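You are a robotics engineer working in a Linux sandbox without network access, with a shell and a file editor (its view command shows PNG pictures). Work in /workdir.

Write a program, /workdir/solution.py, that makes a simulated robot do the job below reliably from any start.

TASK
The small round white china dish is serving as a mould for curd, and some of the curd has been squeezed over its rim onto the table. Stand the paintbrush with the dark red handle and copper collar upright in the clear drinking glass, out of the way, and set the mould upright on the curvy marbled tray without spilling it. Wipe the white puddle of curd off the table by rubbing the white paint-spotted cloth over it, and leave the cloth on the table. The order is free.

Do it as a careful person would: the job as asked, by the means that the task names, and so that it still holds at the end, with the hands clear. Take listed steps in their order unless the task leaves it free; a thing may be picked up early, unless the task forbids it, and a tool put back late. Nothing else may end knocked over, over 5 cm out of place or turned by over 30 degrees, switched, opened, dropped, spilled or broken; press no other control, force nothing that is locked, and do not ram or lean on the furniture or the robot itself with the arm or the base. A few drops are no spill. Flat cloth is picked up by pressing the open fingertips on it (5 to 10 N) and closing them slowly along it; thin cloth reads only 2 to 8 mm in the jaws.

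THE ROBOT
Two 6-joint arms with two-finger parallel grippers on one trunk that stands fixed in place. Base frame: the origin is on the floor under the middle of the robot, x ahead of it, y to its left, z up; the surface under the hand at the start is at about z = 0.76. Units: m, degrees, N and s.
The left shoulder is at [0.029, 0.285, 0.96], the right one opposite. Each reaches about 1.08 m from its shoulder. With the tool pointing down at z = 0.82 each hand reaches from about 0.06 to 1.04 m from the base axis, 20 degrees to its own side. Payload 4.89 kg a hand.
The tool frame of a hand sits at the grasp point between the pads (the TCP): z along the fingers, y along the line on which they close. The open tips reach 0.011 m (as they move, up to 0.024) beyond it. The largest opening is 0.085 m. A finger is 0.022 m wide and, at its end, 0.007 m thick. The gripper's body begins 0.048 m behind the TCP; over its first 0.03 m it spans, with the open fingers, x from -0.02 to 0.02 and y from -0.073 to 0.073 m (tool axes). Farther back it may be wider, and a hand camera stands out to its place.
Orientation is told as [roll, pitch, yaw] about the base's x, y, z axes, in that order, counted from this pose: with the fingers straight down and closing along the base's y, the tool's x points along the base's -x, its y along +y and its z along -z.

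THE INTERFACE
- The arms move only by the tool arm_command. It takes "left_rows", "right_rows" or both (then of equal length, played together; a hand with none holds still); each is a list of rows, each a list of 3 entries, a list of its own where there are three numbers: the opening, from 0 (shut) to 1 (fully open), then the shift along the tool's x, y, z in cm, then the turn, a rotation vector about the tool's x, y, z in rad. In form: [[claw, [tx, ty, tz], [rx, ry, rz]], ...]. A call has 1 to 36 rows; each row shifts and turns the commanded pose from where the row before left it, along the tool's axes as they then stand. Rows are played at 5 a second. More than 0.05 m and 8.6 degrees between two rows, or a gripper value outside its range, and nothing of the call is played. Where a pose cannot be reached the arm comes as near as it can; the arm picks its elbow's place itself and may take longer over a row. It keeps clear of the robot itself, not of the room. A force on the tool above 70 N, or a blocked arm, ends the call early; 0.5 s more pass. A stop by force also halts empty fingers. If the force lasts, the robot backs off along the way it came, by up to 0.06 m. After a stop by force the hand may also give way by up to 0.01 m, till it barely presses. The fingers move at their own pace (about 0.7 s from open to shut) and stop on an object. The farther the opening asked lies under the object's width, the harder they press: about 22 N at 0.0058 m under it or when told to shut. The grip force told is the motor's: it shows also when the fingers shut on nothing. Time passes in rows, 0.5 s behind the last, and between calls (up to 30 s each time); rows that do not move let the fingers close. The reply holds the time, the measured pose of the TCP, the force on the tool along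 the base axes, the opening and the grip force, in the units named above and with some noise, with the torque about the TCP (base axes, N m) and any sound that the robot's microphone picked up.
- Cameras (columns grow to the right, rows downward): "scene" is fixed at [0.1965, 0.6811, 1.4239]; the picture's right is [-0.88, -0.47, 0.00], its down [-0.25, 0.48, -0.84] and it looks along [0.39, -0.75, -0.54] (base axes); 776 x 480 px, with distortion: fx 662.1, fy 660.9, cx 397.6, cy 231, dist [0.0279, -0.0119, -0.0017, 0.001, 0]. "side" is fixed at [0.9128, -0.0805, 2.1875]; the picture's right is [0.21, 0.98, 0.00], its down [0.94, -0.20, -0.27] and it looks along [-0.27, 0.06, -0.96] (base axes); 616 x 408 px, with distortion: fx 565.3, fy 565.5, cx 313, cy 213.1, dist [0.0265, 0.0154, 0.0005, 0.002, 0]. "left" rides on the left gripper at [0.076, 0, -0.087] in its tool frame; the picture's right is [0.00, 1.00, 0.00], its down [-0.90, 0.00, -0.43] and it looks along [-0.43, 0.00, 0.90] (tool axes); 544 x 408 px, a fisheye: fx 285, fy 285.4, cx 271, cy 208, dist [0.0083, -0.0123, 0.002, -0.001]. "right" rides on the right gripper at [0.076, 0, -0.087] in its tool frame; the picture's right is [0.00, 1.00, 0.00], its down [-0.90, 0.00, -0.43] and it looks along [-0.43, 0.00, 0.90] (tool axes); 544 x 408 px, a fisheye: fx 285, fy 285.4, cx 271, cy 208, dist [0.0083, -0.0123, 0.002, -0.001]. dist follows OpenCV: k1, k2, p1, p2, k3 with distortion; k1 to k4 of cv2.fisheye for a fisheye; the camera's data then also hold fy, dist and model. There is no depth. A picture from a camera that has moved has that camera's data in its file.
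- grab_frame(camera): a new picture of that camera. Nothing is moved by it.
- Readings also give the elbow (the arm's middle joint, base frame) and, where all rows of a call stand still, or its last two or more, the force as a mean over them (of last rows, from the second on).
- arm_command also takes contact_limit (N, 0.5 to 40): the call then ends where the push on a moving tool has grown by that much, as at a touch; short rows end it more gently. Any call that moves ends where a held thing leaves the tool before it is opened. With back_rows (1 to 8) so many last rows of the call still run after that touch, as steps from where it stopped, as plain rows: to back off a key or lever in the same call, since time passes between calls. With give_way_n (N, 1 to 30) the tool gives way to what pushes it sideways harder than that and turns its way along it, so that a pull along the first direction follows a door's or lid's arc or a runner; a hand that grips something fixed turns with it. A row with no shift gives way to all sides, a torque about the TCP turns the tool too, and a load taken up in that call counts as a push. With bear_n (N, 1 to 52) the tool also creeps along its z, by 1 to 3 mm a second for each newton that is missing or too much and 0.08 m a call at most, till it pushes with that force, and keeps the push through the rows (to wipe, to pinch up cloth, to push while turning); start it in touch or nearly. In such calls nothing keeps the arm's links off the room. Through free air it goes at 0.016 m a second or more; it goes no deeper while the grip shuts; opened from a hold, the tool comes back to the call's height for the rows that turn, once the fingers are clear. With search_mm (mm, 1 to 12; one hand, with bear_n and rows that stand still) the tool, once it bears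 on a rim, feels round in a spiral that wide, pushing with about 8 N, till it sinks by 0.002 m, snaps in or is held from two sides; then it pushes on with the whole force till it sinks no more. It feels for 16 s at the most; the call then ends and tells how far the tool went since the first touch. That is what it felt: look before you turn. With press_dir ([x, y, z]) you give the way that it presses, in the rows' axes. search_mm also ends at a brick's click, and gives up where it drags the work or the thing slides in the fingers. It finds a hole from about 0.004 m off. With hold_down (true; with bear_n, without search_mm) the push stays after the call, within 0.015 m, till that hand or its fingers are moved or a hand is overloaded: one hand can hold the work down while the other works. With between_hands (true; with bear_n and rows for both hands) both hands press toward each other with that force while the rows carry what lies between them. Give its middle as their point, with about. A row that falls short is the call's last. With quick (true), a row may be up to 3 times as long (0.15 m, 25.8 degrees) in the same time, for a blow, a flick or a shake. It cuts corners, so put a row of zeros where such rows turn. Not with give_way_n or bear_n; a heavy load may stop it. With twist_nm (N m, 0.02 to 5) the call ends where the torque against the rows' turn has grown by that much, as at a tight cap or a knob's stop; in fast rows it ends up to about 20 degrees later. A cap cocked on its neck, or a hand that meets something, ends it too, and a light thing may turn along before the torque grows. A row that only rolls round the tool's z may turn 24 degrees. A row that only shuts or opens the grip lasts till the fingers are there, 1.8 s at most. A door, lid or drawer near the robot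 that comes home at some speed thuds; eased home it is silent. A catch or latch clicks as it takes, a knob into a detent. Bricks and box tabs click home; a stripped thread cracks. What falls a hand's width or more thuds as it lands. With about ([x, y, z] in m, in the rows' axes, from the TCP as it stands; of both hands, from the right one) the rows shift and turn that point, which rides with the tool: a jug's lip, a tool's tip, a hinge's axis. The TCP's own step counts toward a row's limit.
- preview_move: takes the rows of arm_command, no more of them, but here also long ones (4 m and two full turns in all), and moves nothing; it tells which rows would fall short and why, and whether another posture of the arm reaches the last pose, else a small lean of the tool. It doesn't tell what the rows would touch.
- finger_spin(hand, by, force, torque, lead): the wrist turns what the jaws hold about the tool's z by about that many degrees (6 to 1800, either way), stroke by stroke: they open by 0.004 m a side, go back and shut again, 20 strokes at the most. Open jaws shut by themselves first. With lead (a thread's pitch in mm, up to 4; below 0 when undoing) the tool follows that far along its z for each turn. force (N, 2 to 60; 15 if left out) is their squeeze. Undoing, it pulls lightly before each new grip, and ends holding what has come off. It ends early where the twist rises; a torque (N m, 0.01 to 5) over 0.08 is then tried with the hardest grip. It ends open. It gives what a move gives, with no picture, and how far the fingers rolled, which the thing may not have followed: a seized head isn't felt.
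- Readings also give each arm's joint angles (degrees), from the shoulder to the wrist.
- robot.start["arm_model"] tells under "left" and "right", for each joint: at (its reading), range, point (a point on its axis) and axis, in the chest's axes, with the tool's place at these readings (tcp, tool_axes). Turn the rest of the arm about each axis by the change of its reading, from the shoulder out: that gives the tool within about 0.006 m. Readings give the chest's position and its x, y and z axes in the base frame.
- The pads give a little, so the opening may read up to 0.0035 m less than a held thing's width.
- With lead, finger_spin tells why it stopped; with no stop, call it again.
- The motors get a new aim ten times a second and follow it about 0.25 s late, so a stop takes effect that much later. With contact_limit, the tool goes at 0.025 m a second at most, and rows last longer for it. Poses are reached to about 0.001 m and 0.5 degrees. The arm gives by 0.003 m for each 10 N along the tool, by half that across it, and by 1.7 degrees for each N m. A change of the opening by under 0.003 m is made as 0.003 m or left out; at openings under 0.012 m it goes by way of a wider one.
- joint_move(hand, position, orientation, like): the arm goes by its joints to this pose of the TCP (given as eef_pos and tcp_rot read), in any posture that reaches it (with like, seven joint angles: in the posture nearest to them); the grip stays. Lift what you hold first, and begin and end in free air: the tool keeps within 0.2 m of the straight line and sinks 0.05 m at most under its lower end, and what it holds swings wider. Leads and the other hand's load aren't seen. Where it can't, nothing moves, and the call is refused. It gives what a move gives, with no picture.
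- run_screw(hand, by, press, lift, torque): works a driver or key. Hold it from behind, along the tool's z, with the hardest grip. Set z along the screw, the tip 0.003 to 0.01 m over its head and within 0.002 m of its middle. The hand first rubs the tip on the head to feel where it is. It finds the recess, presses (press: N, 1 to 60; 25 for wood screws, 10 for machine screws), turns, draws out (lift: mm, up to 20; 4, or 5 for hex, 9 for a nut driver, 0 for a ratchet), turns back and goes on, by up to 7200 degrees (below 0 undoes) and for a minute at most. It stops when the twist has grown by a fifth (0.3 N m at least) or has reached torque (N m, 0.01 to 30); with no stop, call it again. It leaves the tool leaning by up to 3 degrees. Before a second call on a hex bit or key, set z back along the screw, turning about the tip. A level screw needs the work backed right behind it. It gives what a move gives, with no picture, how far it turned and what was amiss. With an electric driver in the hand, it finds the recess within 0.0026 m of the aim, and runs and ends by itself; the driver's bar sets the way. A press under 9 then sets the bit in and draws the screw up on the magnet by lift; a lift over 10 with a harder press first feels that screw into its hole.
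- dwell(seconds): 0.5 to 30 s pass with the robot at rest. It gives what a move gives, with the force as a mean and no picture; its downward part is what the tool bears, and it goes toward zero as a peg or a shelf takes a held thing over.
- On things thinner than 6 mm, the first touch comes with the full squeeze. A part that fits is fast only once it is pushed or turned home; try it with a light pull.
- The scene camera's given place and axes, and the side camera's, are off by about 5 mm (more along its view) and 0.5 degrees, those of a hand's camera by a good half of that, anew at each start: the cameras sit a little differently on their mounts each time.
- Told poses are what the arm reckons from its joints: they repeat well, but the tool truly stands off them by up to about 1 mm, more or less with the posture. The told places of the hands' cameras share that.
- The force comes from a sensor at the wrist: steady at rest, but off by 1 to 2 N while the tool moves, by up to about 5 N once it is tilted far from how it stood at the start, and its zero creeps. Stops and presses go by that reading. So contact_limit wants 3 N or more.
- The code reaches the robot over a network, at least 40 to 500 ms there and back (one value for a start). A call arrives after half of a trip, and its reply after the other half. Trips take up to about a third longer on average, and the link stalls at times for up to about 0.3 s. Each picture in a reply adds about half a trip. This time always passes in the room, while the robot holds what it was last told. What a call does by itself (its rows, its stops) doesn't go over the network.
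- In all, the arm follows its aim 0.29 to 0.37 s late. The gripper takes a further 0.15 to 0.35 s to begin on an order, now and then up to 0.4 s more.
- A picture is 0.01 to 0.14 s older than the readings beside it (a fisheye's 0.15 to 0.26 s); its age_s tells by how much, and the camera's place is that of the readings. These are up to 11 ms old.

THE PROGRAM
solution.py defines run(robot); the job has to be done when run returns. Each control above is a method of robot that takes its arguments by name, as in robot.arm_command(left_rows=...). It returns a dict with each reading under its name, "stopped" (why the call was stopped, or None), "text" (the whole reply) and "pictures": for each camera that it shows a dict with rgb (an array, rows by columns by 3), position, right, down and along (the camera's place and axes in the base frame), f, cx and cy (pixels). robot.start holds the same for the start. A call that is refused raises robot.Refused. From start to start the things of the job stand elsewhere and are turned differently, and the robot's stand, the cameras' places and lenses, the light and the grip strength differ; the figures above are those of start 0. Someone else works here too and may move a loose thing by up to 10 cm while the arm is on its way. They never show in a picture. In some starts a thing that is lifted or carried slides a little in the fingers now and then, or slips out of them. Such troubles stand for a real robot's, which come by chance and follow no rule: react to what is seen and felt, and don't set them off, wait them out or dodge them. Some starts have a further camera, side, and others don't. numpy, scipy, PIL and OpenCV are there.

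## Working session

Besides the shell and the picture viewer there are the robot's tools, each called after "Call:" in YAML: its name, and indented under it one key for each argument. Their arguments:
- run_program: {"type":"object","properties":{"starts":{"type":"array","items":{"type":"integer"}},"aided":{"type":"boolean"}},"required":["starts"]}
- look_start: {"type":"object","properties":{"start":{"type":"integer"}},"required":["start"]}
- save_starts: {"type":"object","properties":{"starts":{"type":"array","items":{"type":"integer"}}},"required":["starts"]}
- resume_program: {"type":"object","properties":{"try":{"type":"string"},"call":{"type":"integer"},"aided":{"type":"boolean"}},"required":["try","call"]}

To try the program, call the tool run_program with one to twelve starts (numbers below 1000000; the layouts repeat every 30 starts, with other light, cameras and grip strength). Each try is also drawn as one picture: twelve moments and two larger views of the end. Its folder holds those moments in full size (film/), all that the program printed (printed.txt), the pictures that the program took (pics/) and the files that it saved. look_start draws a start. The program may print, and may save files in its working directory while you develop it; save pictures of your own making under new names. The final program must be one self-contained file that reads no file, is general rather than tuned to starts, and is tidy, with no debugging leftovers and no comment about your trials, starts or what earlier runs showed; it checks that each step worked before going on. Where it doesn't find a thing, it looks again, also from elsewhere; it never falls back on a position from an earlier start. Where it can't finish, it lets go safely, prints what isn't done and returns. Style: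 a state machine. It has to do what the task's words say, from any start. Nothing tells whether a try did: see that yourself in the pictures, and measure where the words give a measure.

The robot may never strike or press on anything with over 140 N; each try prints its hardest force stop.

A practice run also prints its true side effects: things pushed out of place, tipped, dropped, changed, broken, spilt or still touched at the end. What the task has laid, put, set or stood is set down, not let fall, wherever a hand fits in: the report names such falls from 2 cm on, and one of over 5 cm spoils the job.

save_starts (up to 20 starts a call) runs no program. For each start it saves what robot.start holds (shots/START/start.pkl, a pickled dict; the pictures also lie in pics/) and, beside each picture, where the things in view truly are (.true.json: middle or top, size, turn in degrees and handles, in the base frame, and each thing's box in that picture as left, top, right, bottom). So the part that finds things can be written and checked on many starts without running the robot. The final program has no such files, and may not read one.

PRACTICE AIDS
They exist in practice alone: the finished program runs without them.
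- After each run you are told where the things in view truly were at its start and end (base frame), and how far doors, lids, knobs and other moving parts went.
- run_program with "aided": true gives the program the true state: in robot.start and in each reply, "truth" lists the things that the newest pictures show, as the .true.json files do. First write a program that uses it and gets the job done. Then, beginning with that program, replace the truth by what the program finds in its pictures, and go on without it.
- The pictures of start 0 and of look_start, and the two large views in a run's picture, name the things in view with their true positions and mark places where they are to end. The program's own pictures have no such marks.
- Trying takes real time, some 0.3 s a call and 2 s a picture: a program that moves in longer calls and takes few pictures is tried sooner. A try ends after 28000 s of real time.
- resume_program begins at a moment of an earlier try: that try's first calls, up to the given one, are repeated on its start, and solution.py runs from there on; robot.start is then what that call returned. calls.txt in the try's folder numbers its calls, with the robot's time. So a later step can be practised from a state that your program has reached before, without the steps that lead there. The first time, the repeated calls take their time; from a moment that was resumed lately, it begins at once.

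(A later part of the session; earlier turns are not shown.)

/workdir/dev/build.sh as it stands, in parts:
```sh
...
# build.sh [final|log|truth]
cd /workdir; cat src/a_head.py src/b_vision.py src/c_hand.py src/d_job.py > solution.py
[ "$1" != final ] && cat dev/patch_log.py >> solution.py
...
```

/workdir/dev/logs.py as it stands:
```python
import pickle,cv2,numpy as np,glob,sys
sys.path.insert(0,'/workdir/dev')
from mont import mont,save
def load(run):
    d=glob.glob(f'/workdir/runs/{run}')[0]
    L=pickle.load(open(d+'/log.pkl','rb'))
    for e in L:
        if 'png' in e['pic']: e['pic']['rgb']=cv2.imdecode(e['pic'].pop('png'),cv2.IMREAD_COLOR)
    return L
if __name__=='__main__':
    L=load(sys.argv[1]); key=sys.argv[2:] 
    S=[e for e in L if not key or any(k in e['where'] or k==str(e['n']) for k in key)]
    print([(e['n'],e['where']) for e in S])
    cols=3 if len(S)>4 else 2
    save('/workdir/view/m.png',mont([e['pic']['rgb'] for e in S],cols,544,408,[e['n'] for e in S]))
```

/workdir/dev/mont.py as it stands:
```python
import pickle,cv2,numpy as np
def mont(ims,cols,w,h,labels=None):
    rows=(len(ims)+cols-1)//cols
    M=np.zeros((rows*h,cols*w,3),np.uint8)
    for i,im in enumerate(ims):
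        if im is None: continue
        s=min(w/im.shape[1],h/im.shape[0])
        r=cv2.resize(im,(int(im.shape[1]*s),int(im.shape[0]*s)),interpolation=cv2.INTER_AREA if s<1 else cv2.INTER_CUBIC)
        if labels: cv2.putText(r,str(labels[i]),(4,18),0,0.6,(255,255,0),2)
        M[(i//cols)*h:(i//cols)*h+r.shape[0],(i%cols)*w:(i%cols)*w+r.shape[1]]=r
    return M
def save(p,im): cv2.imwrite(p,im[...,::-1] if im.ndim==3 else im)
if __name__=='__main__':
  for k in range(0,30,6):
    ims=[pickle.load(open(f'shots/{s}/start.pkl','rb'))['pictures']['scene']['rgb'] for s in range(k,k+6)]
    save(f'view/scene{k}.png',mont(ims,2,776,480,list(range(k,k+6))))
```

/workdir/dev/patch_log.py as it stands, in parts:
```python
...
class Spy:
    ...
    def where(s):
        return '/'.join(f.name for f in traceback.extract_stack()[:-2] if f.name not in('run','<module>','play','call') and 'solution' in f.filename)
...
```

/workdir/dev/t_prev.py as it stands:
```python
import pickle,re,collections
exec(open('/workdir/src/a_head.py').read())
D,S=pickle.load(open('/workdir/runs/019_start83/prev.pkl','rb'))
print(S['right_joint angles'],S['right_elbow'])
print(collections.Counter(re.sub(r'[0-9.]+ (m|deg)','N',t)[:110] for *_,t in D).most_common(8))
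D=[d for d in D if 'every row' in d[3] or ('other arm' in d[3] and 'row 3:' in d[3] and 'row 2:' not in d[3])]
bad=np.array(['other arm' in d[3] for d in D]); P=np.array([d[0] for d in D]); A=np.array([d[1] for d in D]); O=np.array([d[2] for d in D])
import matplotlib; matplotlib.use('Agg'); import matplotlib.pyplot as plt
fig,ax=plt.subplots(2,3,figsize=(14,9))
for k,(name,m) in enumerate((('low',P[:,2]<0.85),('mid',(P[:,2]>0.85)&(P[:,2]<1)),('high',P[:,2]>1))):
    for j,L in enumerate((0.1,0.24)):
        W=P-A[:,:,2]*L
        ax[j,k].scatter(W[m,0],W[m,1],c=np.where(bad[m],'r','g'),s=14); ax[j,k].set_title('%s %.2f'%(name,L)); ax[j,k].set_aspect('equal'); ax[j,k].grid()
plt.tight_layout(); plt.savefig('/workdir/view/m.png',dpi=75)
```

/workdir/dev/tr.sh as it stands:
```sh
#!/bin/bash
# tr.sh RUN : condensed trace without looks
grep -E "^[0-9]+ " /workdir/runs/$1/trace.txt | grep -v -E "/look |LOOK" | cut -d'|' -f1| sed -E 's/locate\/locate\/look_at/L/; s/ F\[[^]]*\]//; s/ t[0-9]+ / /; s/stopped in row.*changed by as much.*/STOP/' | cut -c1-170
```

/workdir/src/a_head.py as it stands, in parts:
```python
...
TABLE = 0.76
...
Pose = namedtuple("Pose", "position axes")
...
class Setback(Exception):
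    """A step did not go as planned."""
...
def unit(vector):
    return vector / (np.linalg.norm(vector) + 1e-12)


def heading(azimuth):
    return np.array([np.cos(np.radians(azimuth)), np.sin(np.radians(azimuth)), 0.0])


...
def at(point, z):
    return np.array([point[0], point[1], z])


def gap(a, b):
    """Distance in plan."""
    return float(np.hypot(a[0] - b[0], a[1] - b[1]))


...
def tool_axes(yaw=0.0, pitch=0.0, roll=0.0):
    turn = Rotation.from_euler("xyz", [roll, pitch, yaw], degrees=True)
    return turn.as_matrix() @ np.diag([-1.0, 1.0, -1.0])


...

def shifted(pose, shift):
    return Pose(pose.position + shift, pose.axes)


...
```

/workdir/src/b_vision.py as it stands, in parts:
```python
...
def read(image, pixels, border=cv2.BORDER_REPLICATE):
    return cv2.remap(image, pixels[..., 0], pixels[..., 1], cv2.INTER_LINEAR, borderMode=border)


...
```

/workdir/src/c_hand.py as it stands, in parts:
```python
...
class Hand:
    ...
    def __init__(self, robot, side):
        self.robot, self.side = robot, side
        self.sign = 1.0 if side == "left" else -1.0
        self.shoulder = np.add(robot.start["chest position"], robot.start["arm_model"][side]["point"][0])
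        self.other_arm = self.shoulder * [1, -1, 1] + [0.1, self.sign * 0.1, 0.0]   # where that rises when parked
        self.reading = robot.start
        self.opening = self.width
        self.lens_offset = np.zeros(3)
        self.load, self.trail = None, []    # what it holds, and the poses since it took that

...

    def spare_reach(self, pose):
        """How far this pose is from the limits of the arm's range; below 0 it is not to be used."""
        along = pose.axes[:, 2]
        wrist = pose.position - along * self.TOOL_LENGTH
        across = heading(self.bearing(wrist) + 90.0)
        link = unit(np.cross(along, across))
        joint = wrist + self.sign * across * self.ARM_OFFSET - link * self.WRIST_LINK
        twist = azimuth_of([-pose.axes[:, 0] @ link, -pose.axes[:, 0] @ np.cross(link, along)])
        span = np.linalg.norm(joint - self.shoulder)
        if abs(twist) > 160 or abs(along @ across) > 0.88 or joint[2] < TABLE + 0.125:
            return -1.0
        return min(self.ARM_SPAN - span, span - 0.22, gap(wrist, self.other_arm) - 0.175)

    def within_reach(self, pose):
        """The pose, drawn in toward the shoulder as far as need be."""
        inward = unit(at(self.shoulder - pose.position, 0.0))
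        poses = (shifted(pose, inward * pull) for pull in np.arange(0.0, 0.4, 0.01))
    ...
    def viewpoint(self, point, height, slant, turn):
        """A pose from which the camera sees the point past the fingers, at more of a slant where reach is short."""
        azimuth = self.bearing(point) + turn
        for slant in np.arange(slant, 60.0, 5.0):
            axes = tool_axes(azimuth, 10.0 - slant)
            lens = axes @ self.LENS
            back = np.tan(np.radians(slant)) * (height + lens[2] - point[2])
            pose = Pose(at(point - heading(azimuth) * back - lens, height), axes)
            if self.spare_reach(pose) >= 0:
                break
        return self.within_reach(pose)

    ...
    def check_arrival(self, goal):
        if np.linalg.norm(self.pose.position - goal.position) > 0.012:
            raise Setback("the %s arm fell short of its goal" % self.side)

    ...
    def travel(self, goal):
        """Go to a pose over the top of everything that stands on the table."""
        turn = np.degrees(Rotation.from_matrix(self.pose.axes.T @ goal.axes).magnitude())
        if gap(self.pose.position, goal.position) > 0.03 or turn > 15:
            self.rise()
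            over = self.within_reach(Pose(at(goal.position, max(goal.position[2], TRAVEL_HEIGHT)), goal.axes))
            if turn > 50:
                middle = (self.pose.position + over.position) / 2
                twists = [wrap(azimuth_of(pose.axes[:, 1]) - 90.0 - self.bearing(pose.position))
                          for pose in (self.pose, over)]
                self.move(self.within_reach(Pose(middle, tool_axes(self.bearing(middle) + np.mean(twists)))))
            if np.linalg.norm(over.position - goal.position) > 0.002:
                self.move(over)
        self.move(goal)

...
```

```bash
cd /workdir; sed -i '/^import matplotlib/,$d' dev/t_prev.py; cat >> dev/t_prev.py <<'E'
from scipy.optimize import differential_evolution as de
def m1(x,P=P,A=A):
    # tool axis from L0 to 0.242+ against a leaning post
    L=np.linspace(x[5],x[6],6)[:,None,None]; W=P-A[:,:,2]*L
    c=np.array([x[0],x[1]])+np.array([x[2],x[3]])*(W[...,2:]-0.96)
    below=np.maximum(0.96-W[...,2],0)
    return (np.hypot(np.linalg.norm(W[...,:2]-c,axis=2),below)).min(0)-x[4]
def loss(x,m=m1):
    d=m(x); return np.mean(np.logaddexp(0,np.where(bad,d,-d)/0.004))
r=de(loss,[(0,0.25),(-0.45,-0.2),(-0.5,0.2),(-0.3,0.5),(0.08,0.3),(0,0.2),(0.2,0.34)],seed=0,maxiter=150,tol=1e-4); d=m1(r.x)
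print(np.round(r.x,3),r.fun,'bad max',np.sort(d[bad])[-6:].round(3),'good min',np.sort(d[~bad])[:6].round(3))
for p,a in (([0.2998,-0.3061,1.0298],(-54.2,0.4,6.9)),([0.3322,-0.374,0.8647],(-90.1,0,12)),([0.3457,-0.3525,0.8184],(-110,0,12)),([0.3244,-0.3694,0.906],(-90,0,12)),([0.2496,-0.2177,1.029],(-62.2,-22.7,0)),([0.28,-0.34,1.03],(-60,0,0))):
    print(m1(r.x,np.array([p]),tool_axes(*a)[None]).round(3),end=' ')
W=P-A[:,:,2]*0.242
for z in (0.8,0.89,1.03):
    print('z',z); m=np.abs(P[:,2]-z)<0.035
    for x in np.arange(0.38,0.12,-0.02):
        print('%.2f '%x+''.join((lambda k:' ' if not k.any() else '#' if bad[k].all() else '.' if not bad[k].any() else '?')(m&(np.abs(W[:,0]-x)<0.01)&(np.abs(W[:,1]-y)<0.01)) for y in np.arange(-0.04,-0.5,-0.02)))
E
python3 dev/t_prev.py | tail -48
```

```text
[-49.9, -12.5, 0.0, 102.9, 90.6, 90.0, -30.1] [0.0061, -0.3451, 1.3748]
[('every row is in reach', 467), ('left hand would fall short: row 3 (row 3: the arm would meet the other arm; short by N and Nrees; no clear pos', 177), ('left hand would fall short: row 1, 2, 3 (row 1: joint 3 at its end (1 is at the shoulder); short by N and Nree', 154), ('left hand would fall short: row 1, 2 (row 1: joint 3 at its end (1 is at the shoulder); short by N and Nrees; ', 65), ('left hand would fall short: row 1, 3 (row 1: joint 3 at its end (1 is at the shoulder); short by N and Nrees; ', 19), ('left hand would fall short: row 1 (row 1: joint 3 at its end (1 is at the shoulder); short by N and Nrees; ano', 17), ('left hand would fall short: row 1 (row 1: joint 3 at its end (1 is at the shoulder); short by N and Nrees; no ', 1)]
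[ 0.133 -0.367 -0.171  0.229  0.182  0.07   0.2  ] 0.12320269277621836 bad max [0.014 0.016 0.016 0.016 0.02  0.035] good min [-0.017 -0.01  -0.009 -0.007 -0.005 -0.005]
[0.003] [-0.005] [0.001] [-0.005] [0.009] [-0.011] z 0.8
0.38    . .... . .  .       
0.36   .. .. ...... ..      
0.34  ...............       
0.32       .... . ..        
0.30  . ....  .??..?#       
0.28   .. .. ..?.##?        
0.26   ....... . ###        
0.24  .......#?##  ##       
0.22  .. ....##  # ##       
0.20     . .?.#   ###       
0.18    .  ?. # #  #        
0.16          # #####       
0.14               #        
z 0.89
0.38     .. ..  . .         
0.36    ... . ......        
0.34   .....  ......  .     
0.32      . ..  ?...#       
0.30 . . .. ... . #. #      
0.28   . ...... .  # #      
0.26   .. ....## ###        
0.24   ...   .## # #        
0.22    .   ?########       
0.20  .. . . .#  ##         
0.18   ..  .# # # ##        
0.16   .    #               
0.14                        
z 1.03
0.38   . .  ...  .          
0.36        ..   ...        
0.34  ..    .  .   ..       
0.32    .... .. .....       
0.30 . . . .. . .....       
0.28   .. ... . #. . .      
0.26  .. ..    .  .         
0.24   ..    .#    . # #    
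0.22 .     ### #  # #       
0.20  .   .#  # ##  #       
0.18     . #    ##   #      
0.16                 #      
0.14                        
```

```bash
cd /workdir; sed -i '/^r=de(/,$d' dev/t_prev.py; cat >> dev/t_prev.py <<'E'
def m2(c,R,P=P,A=A):
    W=P-A[:,:,2]*np.array([0,0.12,0.24])[:,None,None]-c; W[...,2]=np.minimum(W[...,2],0); return np.linalg.norm(W,axis=2).min(0)-R
for c,R in (([0.125,-0.355,0.96],0.2),([0.12,-0.35,0.96],0.2),([0.11,-0.35,0.96],0.21),([0.12,-0.34,0.96],0.195),([0.12,-0.36,0.96],0.205)):
    d=m2(np.array(c),R); print(c,R,'bad max',np.sort(d[bad])[-6:].round(3),'good lost',(d[~bad]<0).sum(),end=' ')
    for p,a in (([0.2998,-0.3061,1.0298],(-54.2,0.4,6.9)),([0.3322,-0.374,0.8647],(-90.1,0,12)),([0.3457,-0.3525,0.8184],(-110,0,12)),([0.3244,-0.3694,0.906],(-90,0,12)),([0.2496,-0.2177,1.029],(-62.2,-22.7,0))):
        print(m2(np.array(c),R,np.array([p]),tool_axes(*a)[None]).round(3),end=' ')
    print()
d=m2(np.array([0.12,-0.35,0.96]),0.2)
for i in np.argsort(-d*bad)[:5]: print(P[i].round(3),np.round(Rotation.from_matrix(A[i]@np.diag([-1,1,-1.])).as_euler('xyz',degrees=True)),D[i][3][60:130])
E
python3 dev/t_prev.py | tail -10
```

```text
[0.125, -0.355, 0.96] 0.2 bad max [-0.009 -0.009 -0.007 -0.003 -0.     0.013] good lost 76 [-0.045] [-0.042] [-0.025] [-0.05] [-0.015] 
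[0.12, -0.35, 0.96] 0.2 bad max [-0.009 -0.008 -0.007 -0.002  0.002  0.015] good lost 75 [-0.041] [-0.036] [-0.021] [-0.044] [-0.015] 
[0.11, -0.35, 0.96] 0.21 bad max [-0.012 -0.009 -0.008 -0.004  0.001  0.014] good lost 80 [-0.041] [-0.036] [-0.021] [-0.044] [-0.018] 
[0.12, -0.34, 0.96] 0.195 bad max [-0.01  -0.008 -0.003 -0.003  0.003  0.016] good lost 74 [-0.037] [-0.029] [-0.016] [-0.038] [-0.017] 
[0.12, -0.36, 0.96] 0.205 bad max [-0.007 -0.007 -0.005 -0.001  0.002  0.015] good lost 69 [-0.044] [-0.042] [-0.025] [-0.05] [-0.013] 
[ 0.297 -0.208  0.89 ] [12.  0. 19.]  the other arm; short by 0.011 m and 0.0 degrees; no clear posture rea
[ 0.312 -0.286  0.83 ] [-12.   0.  25.]  the other arm; short by 0.026 m and 0.0 degrees; no clear posture rea
[ 0.28 -0.15  0.89] [  12.    0. -117.] 
[ 0.357 -0.181  0.89 ] [  12.    0. -155.] 
[ 0.298 -0.12   0.8  ] [  0. -12. -47.] 
```

```bash
cd /workdir; python3 - <<'E'
def sub(p,a,b):
    s=open(p).read(); assert s.count(a)==1,(p,a,s.count(a)); open(p,'w').write(s.replace(a,b))
c='src/c_hand.py'; d='src/d_job.py'; h='src/a_head.py'
sub(c,'''        self.other_arm = self.shoulder * [1, -1, 1] + [0.1, self.sign * 0.1, 0.0]   # where that rises when parked
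''','''        self.other_arm = self.shoulder * [1, -1, 1] + [0.065, self.sign * 0.065, 0.0]   # its lower end, when parked
        self.barred = []                    # poses that the arm fell short of
''')
sub(c,'''    def spare_reach(self, pose):''','''    def room_by_other_arm(self, pose):
        away = pose.position - np.outer([0.0, 0.5, 1.0], pose.axes[:, 2]) * self.TOOL_LENGTH - self.other_arm
        return np.linalg.norm(np.minimum(away, [np.inf, np.inf, 0.0]), axis=1).min() - 0.2

    def spare_reach(self, pose):''')
sub(c,'''        if abs(twist) > 160 or abs(along @ across) > 0.88 or joint[2] < TABLE + 0.125:
            return -1.0
        return min(self.ARM_SPAN - span, span - 0.22, gap(wrist, self.other_arm) - 0.175)

    def within_reach(self, pose):
        """The pose, drawn in toward the shoulder as far as need be."""
        inward''','''        barred = any(np.linalg.norm(pose.position - bad.position) < 0.04 and turn_between(pose, bad) < 15
                     for bad in self.barred)
        if barred or abs(twist) > 160 or abs(along @ across) > 0.88 or joint[2] < TABLE + 0.125:
            return -1.0
        return min(self.ARM_SPAN - span, span - 0.22, self.room_by_other_arm(pose))

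    def off_other_arm(self, pose):
        outward = unit(at(pose.position - self.other_arm, 0.0))
        while self.room_by_other_arm(pose) < 0.0:
            pose = shifted(pose, outward * 0.005)
        return pose

    def within_reach(self, pose):
        """The pose, taken off the other arm and drawn in toward the shoulder as far as need be."""
        pose = self.off_other_arm(pose)
        inward''')
sub(c,'''            pose = Pose(at(point - heading(azimuth) * back - lens, height), axes)
''','''            pose = self.off_other_arm(Pose(at(point - heading(azimuth) * back - lens, height), axes))
''')
sub(c,'''            raise Setback("the %s arm fell short''','''            self.barred.append(goal)
            raise Setback("the %s arm fell short''')
sub(c,'''        turn = np.degrees(Rotation.from_matrix(self.pose.axes.T @ goal.axes).magnitude())
''','''        turn = turn_between(self.pose, goal)
''')
sub(h,'''def shifted(pose, shift):''','''def turn_between(a, b):
    return float(np.degrees(Rotation.from_matrix(a.axes.T @ b.axes).magnitude()))


def shifted(pose, shift):''')
E
for s in "" 1 2 3 ; do (echo "seed $s"; python3 dev/t_plan.py $s) > /tmp/plan_$s.txt & done; wait; cat /tmp/plan_.txt /tmp/plan_[123].txt;  dev/tr.sh 017_start86 | grep -E "pick_brush|recover|carry_brush" | sed -n '8,30p'; grep -A1 "pick_brush.*LOOK" runs/017_start86/trace.txt | grep -v "^--" | sed -E 's/ (di|tr|cl)\[[^]]*\][0-9]*//g; s/locate\/locate\/look_at/L/' | sed -n '7,30p'
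```

```text
seed 
 8 left 45 az-24 side90 lean8 az0 60 1.7s | left az100 f1 detour 0.00 dishgap 0.152 gripgap 0.189 candle 0.040 [ 0.88 -0.09] [ 0.32 -0.34]
19 left 45 az-19 side90 lean8 az0 60 1.9s | left az100 f1 detour 0.00 dishgap 0.043 gripgap 0.085 candle 0.040 [0.81 0.04] [ 0.32 -0.28]
23 left 45 az-23 side90 lean8 az0 20 1.3s | left az100 f1 detour 0.00 dishgap 0.136 gripgap 0.174 candle 0.040 [ 0.88 -0.06] [ 0.28 -0.34]
26 left 45 az-16 side90 lean8 az0 20 0.8s | left az100 f1 detour 0.00 dishgap 0.167 gripgap 0.202 candle 0.040 [0.96 0.03] [ 0.3  -0.32]
seed 1
 4 there is no way to brush [ 1.09 -0.04] [ 0.65 -0.41]
16 there is no way to brush [ 0.98 -0.24] [ 0.61 -0.3 ]
19 left 45 az-22 side90 lean8 there is no way to dish [ 0.87 -0.04] [ 0.24 -0.34]
seed 2
26 left 45 az-21 side90 lean8 there is no way to dish [ 0.97 -0.07] [ 0.21 -0.26]
seed 3
16 there is no way to brush [ 0.98 -0.24] [ 0.54 -0.22]
23 left 45 az-25 side90 lean8 there is no way to dish [ 0.94 -0.14] [ 0.2  -0.28]
30 pick_brush/feel l n15 {'contact_limit': 4.0} [0.7482, 0.1979, 0.8176] [0.2, 44.9, 88.1] w0.0345 g0 q[-7, 44, 0, 88, 123, 46, 78]  
33 pick_brush/feel l n6 {'contact_limit': 4.0} [0.7479, 0.1972, 0.7919] [-0.3, 45.2, 87.7] w0.0345 g0 q[-7, 46, 0, 89, 126, 46, 77]  
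34 pick_brush/take l n1  [0.7478, 0.1972, 0.7919] [-0.3, 45.2, 88.2] w0.0080 g24 q[-7, 46, 0, 89, 127, 45, 78]  
35 pick_brush/take l n2  [0.7478, 0.1972, 0.7919] [-0.3, 45.2, 88.2] w0.0080 g24 q[-7, 46, 0, 89, 127, 45, 78]  
36 pick_brush/move l n6  [0.7474, 0.1972, 0.8422] [-0.3, 45.1, 87.8] w0.0080 g24 q[-7, 41, 0, 88, 121, 46, 78]  
39 carry_brush/carry_brush/travel/rise/move l n8  [0.747, 0.1968, 1.0303] [-0.4, 45.1, 87.7] w0.0080 g24 q[-7, 29, 0, 78, 98, 46, 78]  
40 carry_brush/carry_brush/travel/move l n14  [0.8505, 0.1245, 1.0296] [0.2, 0.1, 35.2] w0.0080 g24 q[11, 55, 0, 25, 80, 90, 47]  
41 carry_brush/carry_brush/travel/move l n9  [0.9263, 0.0707, 1.0308] [-11.8, -32.0, 4.2] w0.0080 g24 q[13, 49, 0, 51, 134, 88, 15]  
42 carry_brush/carry_brush/travel/move l n4  [0.9263, 0.0707, 1.0308] [-11.9, -32.0, 4.3] w0.0260 g0 q[13, 48, 0, 51, 134, 88, 15]  
43 carry_brush/carry_brush/travel/move l n5  [0.9263, 0.0708, 1.0308] [-11.9, -32.0, 4.3] w0.0000 g19 q[13, 48, 0, 51, 134, 88, 15]  
44 recover/get_clear l n2  [0.9263, 0.0708, 1.0308] [-11.9, -32.0, 4.3] w0.0000 g20 q[13, 48, 0, 51, 134, 88, 15]  
45 recover/get_clear r n2  [0.4204, -0.6402, 1.1281] [0.2, -0.1, -20.0] w0.0851 g0 q[-50, -12, 0, 103, 91, 90, -30]  
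64 pick_brush/L/use/park/travel/move r n22  [0.4183, -0.6384, 1.1286] [0.3, -0.2, -19.9] w0.0851 g0 q[-50, -13, 0, 104, 91, 90, -30]  
65 pick_brush/L/travel/move l n6  [0.9118, 0.093, 1.0297] [-0.1, -14.9, -13.2] w0.0345 g0 q[12, 56, 0, 27, 99, 90, -1]  
66 pick_brush/L/travel/move l n5  [0.9394, 0.0825, 0.9308] [-0.1, -14.9, -13.2] w0.0345 g0 q[13, 64, 0, 28, 106, 90, 0]  
69 recover/get_clear l n7  [0.9245, 0.0864, 0.9881] [-0.1, -14.9, -13.2] w0.0345 g0 q[13, 60, 0, 27, 102, 90, 0]  
70 recover/get_clear l n5  [0.9153, 0.09, 1.0296] [-0.2, -14.9, -13.2] w0.0345 g0 q[13, 58, 0, 25, 97, 90, 0]  
71 recover/get_clear r n2  [0.4186, -0.6384, 1.1285] [0.2, -0.2, -19.9] w0.0851 g0 q[-50, -13, 0, 103, 91, 90, -30]  
90 pick_brush/L/use/park/travel/move r n17  [0.4204, -0.64, 1.1302] [0.2, -0.2, -20.0] w0.0851 g0 q[-50, -13, 0, 103, 90, 90, -30]  
91 pick_brush/L/travel/move l n7  [0.9141, 0.0933, 1.0297] [-0.2, -14.8, -13.2] w0.0336 g0 q[12, 57, 0, 26, 98, 90, -1]  
92 pick_brush/L/travel/move l n5  [0.9413, 0.0822, 0.9299] [0.1, -15.2, -13.3] w0.0336 g0 q[13, 64, 0, 27, 106, 90, 0]  
95 recover/get_clear l n7  [0.9261, 0.086, 0.9883] [0.1, -15.2, -13.3] w0.0336 g0 q[13, 60, 0, 27, 102, 90, 0]  
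96 recover/get_clear l n5  [0.9165, 0.0888, 1.0296] [0.1, -15.2, -13.3] w0.0336 g0 q[13, 58, 0, 25, 98, 90, 0]  
38 pick_brush/look LOOK left | br[0.746,0.162,0.833]90 gl[0.96,0.027,0.806]0
   SEE held_brush err[ 0 -1  0] lean 90/90 d[ 0.  0. -1.] s0.862
68 pick_brush/L/look LOOK left | br[0.951,0.08,0.764]89 gl[0.96,0.027,0.806]0
   SEE lying_brush err[-2  1  4] lean 90/89 s0.808
94 pick_brush/L/look LOOK left | br[0.951,0.08,0.764]89 gl[0.96,0.027,0.806]0
   SEE lying_brush err[ 0  0 -1] lean 90/89 s0.811
120 pick_brush/L/look LOOK left | br[0.951,0.08,0.764]89 gl[0.96,0.027,0.806]0
   SEE lying_brush None s0.508
125 pick_brush/L/look LOOK left | br[0.951,0.08,0.764]89 gl[0.96,0.027,0.806]0
   SEE lying_brush None s0.511
131 pick_brush/L/look LOOK left | br[0.951,0.08,0.764]89 gl[0.96,0.027,0.806]0
   SEE lying_brush err[-198  340   12] lean 90/89 s0.632
137 pick_brush/look LOOK left | br[0.951,0.08,0.764]89 gl[0.96,0.027,0.806]0
   SEE lying_brush None s0.534
143 pick_brush/L/look LOOK left | br[0.951,0.08,0.764]89 gl[0.96,0.027,0.806]0
   SEE lying_brush None s0.501
148 pick_brush/L/look LOOK left | br[0.951,0.08,0.764]89 gl[0.96,0.027,0.806]0
   SEE lying_brush None s0.588
154 pick_brush/L/look LOOK left | br[0.951,0.08,0.764]89 gl[0.96,0.027,0.806]0
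   SEE lying_brush None s0.507
180 pick_brush/L/look LOOK right | br[0.951,0.08,0.764]89 gl[0.96,0.027,0.806]0
   SEE lying_brush None s0.000
185 pick_brush/L/look LOOK right | br[0.951,0.08,0.764]89 gl[0.96,0.027,0.806]0
   SEE lying_brush None s0.329
```

```bash
cd /workdir; grep -n -E "LOOK|SEE lying" runs/017_start86/trace.txt | awk -F'|' '{print $1}' | sed -n '1,200p' | grep -B1 "SEE" | grep -v "^--" | sed -E 's/^[0-9]+://; s/locate\/locate\/look_at/L/' | paste - - | sed -n '4,30p' | cut -c1-130; python3 dev/logs.py 017_start86 68 120 125 131 137 148 >/dev/null
```

```text
32 pick_brush/look LOOK left 	   SEE lying_brush err[ 0 -1  1] lean 90/90 s0.807
63 survey/scan/look LOOK right 	   SEE lying_brush err[-1  0 -1] lean 90/89 s0.799
68 pick_brush/L/look LOOK left 	   SEE lying_brush err[-2  1  4] lean 90/89 s0.808
89 survey/scan/look LOOK right 	   SEE lying_brush None s0.599
94 pick_brush/L/look LOOK left 	   SEE lying_brush err[ 0  0 -1] lean 90/89 s0.811
115 survey/scan/look LOOK right 	   SEE lying_brush err[-227  195   19] lean 91/89 s0.698
120 pick_brush/L/look LOOK left 	   SEE lying_brush None s0.508
125 pick_brush/L/look LOOK left 	   SEE lying_brush None s0.511
131 pick_brush/L/look LOOK left 	   SEE lying_brush err[-198  340   12] lean 90/89 s0.632
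137 pick_brush/look LOOK left 	   SEE lying_brush None s0.534
143 pick_brush/L/look LOOK left 	   SEE lying_brush None s0.501
148 pick_brush/L/look LOOK left 	   SEE lying_brush None s0.588
154 pick_brush/L/look LOOK left 	   SEE lying_brush None s0.507
175 survey/scan/look LOOK right 	   SEE lying_brush err[-1  0 -1] lean 90/89 s0.794
180 pick_brush/L/look LOOK right 	   SEE lying_brush None s0.000
185 pick_brush/L/look LOOK right 	   SEE lying_brush None s0.329
191 pick_brush/L/look LOOK right 	   SEE lying_brush err[-3  0  4] lean 90/89 s0.799
212 survey/scan/look LOOK left 	   SEE lying_brush err[  40 -460   22] lean 92/89 s0.638
216 pick_brush/L/look LOOK right 	   SEE lying_brush None s0.474
219 pick_brush/L/look LOOK right 	   SEE lying_brush None s0.452
223 pick_brush/L/look LOOK right 	   SEE lying_brush None s0.387
243 survey/scan/look LOOK left 	   SEE lying_brush err[-228  194   21] lean 92/89 s0.707
248 pick_brush/L/look LOOK left 	   SEE lying_brush None s0.493
253 pick_brush/L/look LOOK left 	   SEE lying_brush None s0.446
259 pick_brush/L/look LOOK left 	   SEE lying_brush err[-195  345    2] lean 90/89 s0.644
265 pick_brush/look LOOK left 	   SEE lying_brush None s0.525
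268 pick_brush/look LOOK left 	   SEE lying_brush None s0.534
```

View /workdir/view/m.png

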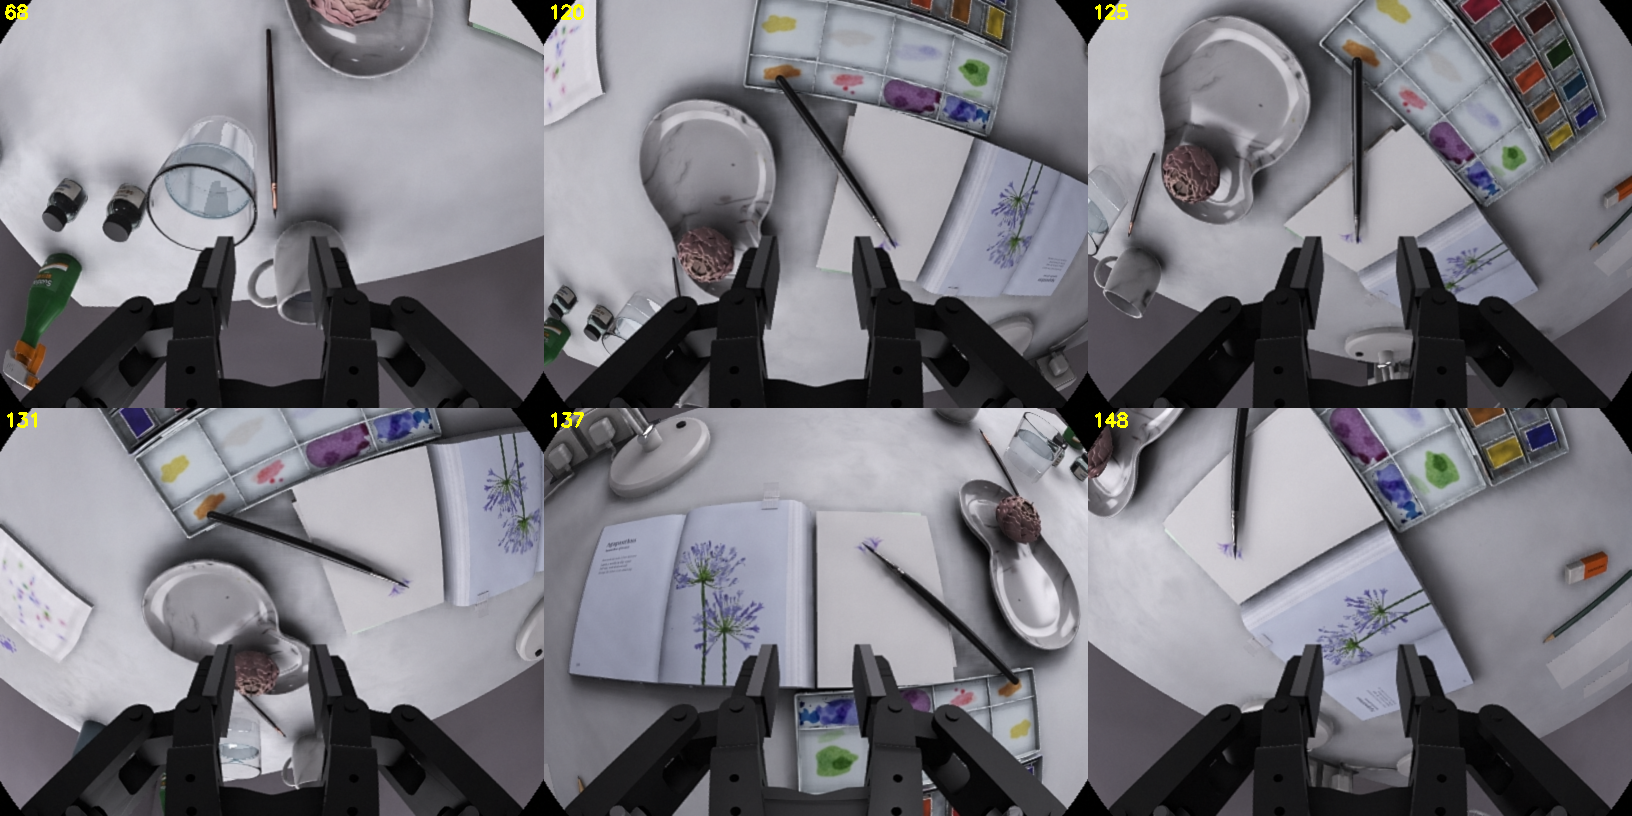

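```bash
cd /workdir; python3 - <<'E'
import glob,re,collections
R=collections.defaultdict(list)
for f in glob.glob('runs/01[4-7]_*/trace.txt'):
    w=''
    for l in open(f):
        if 'LOOK' in l: w='survey' if 'survey' in l else 'locate' if 'locate' in l else 'near'
        m=re.match(r'   SEE lying_brush (None|err\[(.*?)\]).* s([0-9.]+)',l)
        if m:
            k='none' if m[1]=='None' else 'true' if max(abs(int(x)) for x in m[2].split())<15 else 'false'
            R[w,k].append(float(m[3]))
for k in sorted(R): print(k,len(R[k]),sorted(R[k])[:8] if k[1]=='true' else sorted(R[k])[-8:])
E
```

```text
('locate', 'false') 2 [0.632, 0.644]
('locate', 'none') 12 [0.452, 0.474, 0.493, 0.501, 0.507, 0.508, 0.511, 0.588]
('locate', 'true') 41 [0.763, 0.769, 0.776, 0.799, 0.799, 0.803, 0.805, 0.806]
('near', 'none') 6 [0.074, 0.076, 0.324, 0.525, 0.534, 0.534]
('near', 'true') 66 [0.751, 0.771, 0.775, 0.776, 0.778, 0.779, 0.786, 0.791]
('survey', 'false') 4 [0.638, 0.698, 0.707, 0.8]
('survey', 'none') 4 [0.438, 0.54, 0.594, 0.599]
('survey', 'true') 34 [0.599, 0.605, 0.656, 0.659, 0.68, 0.68, 0.688, 0.716]
```

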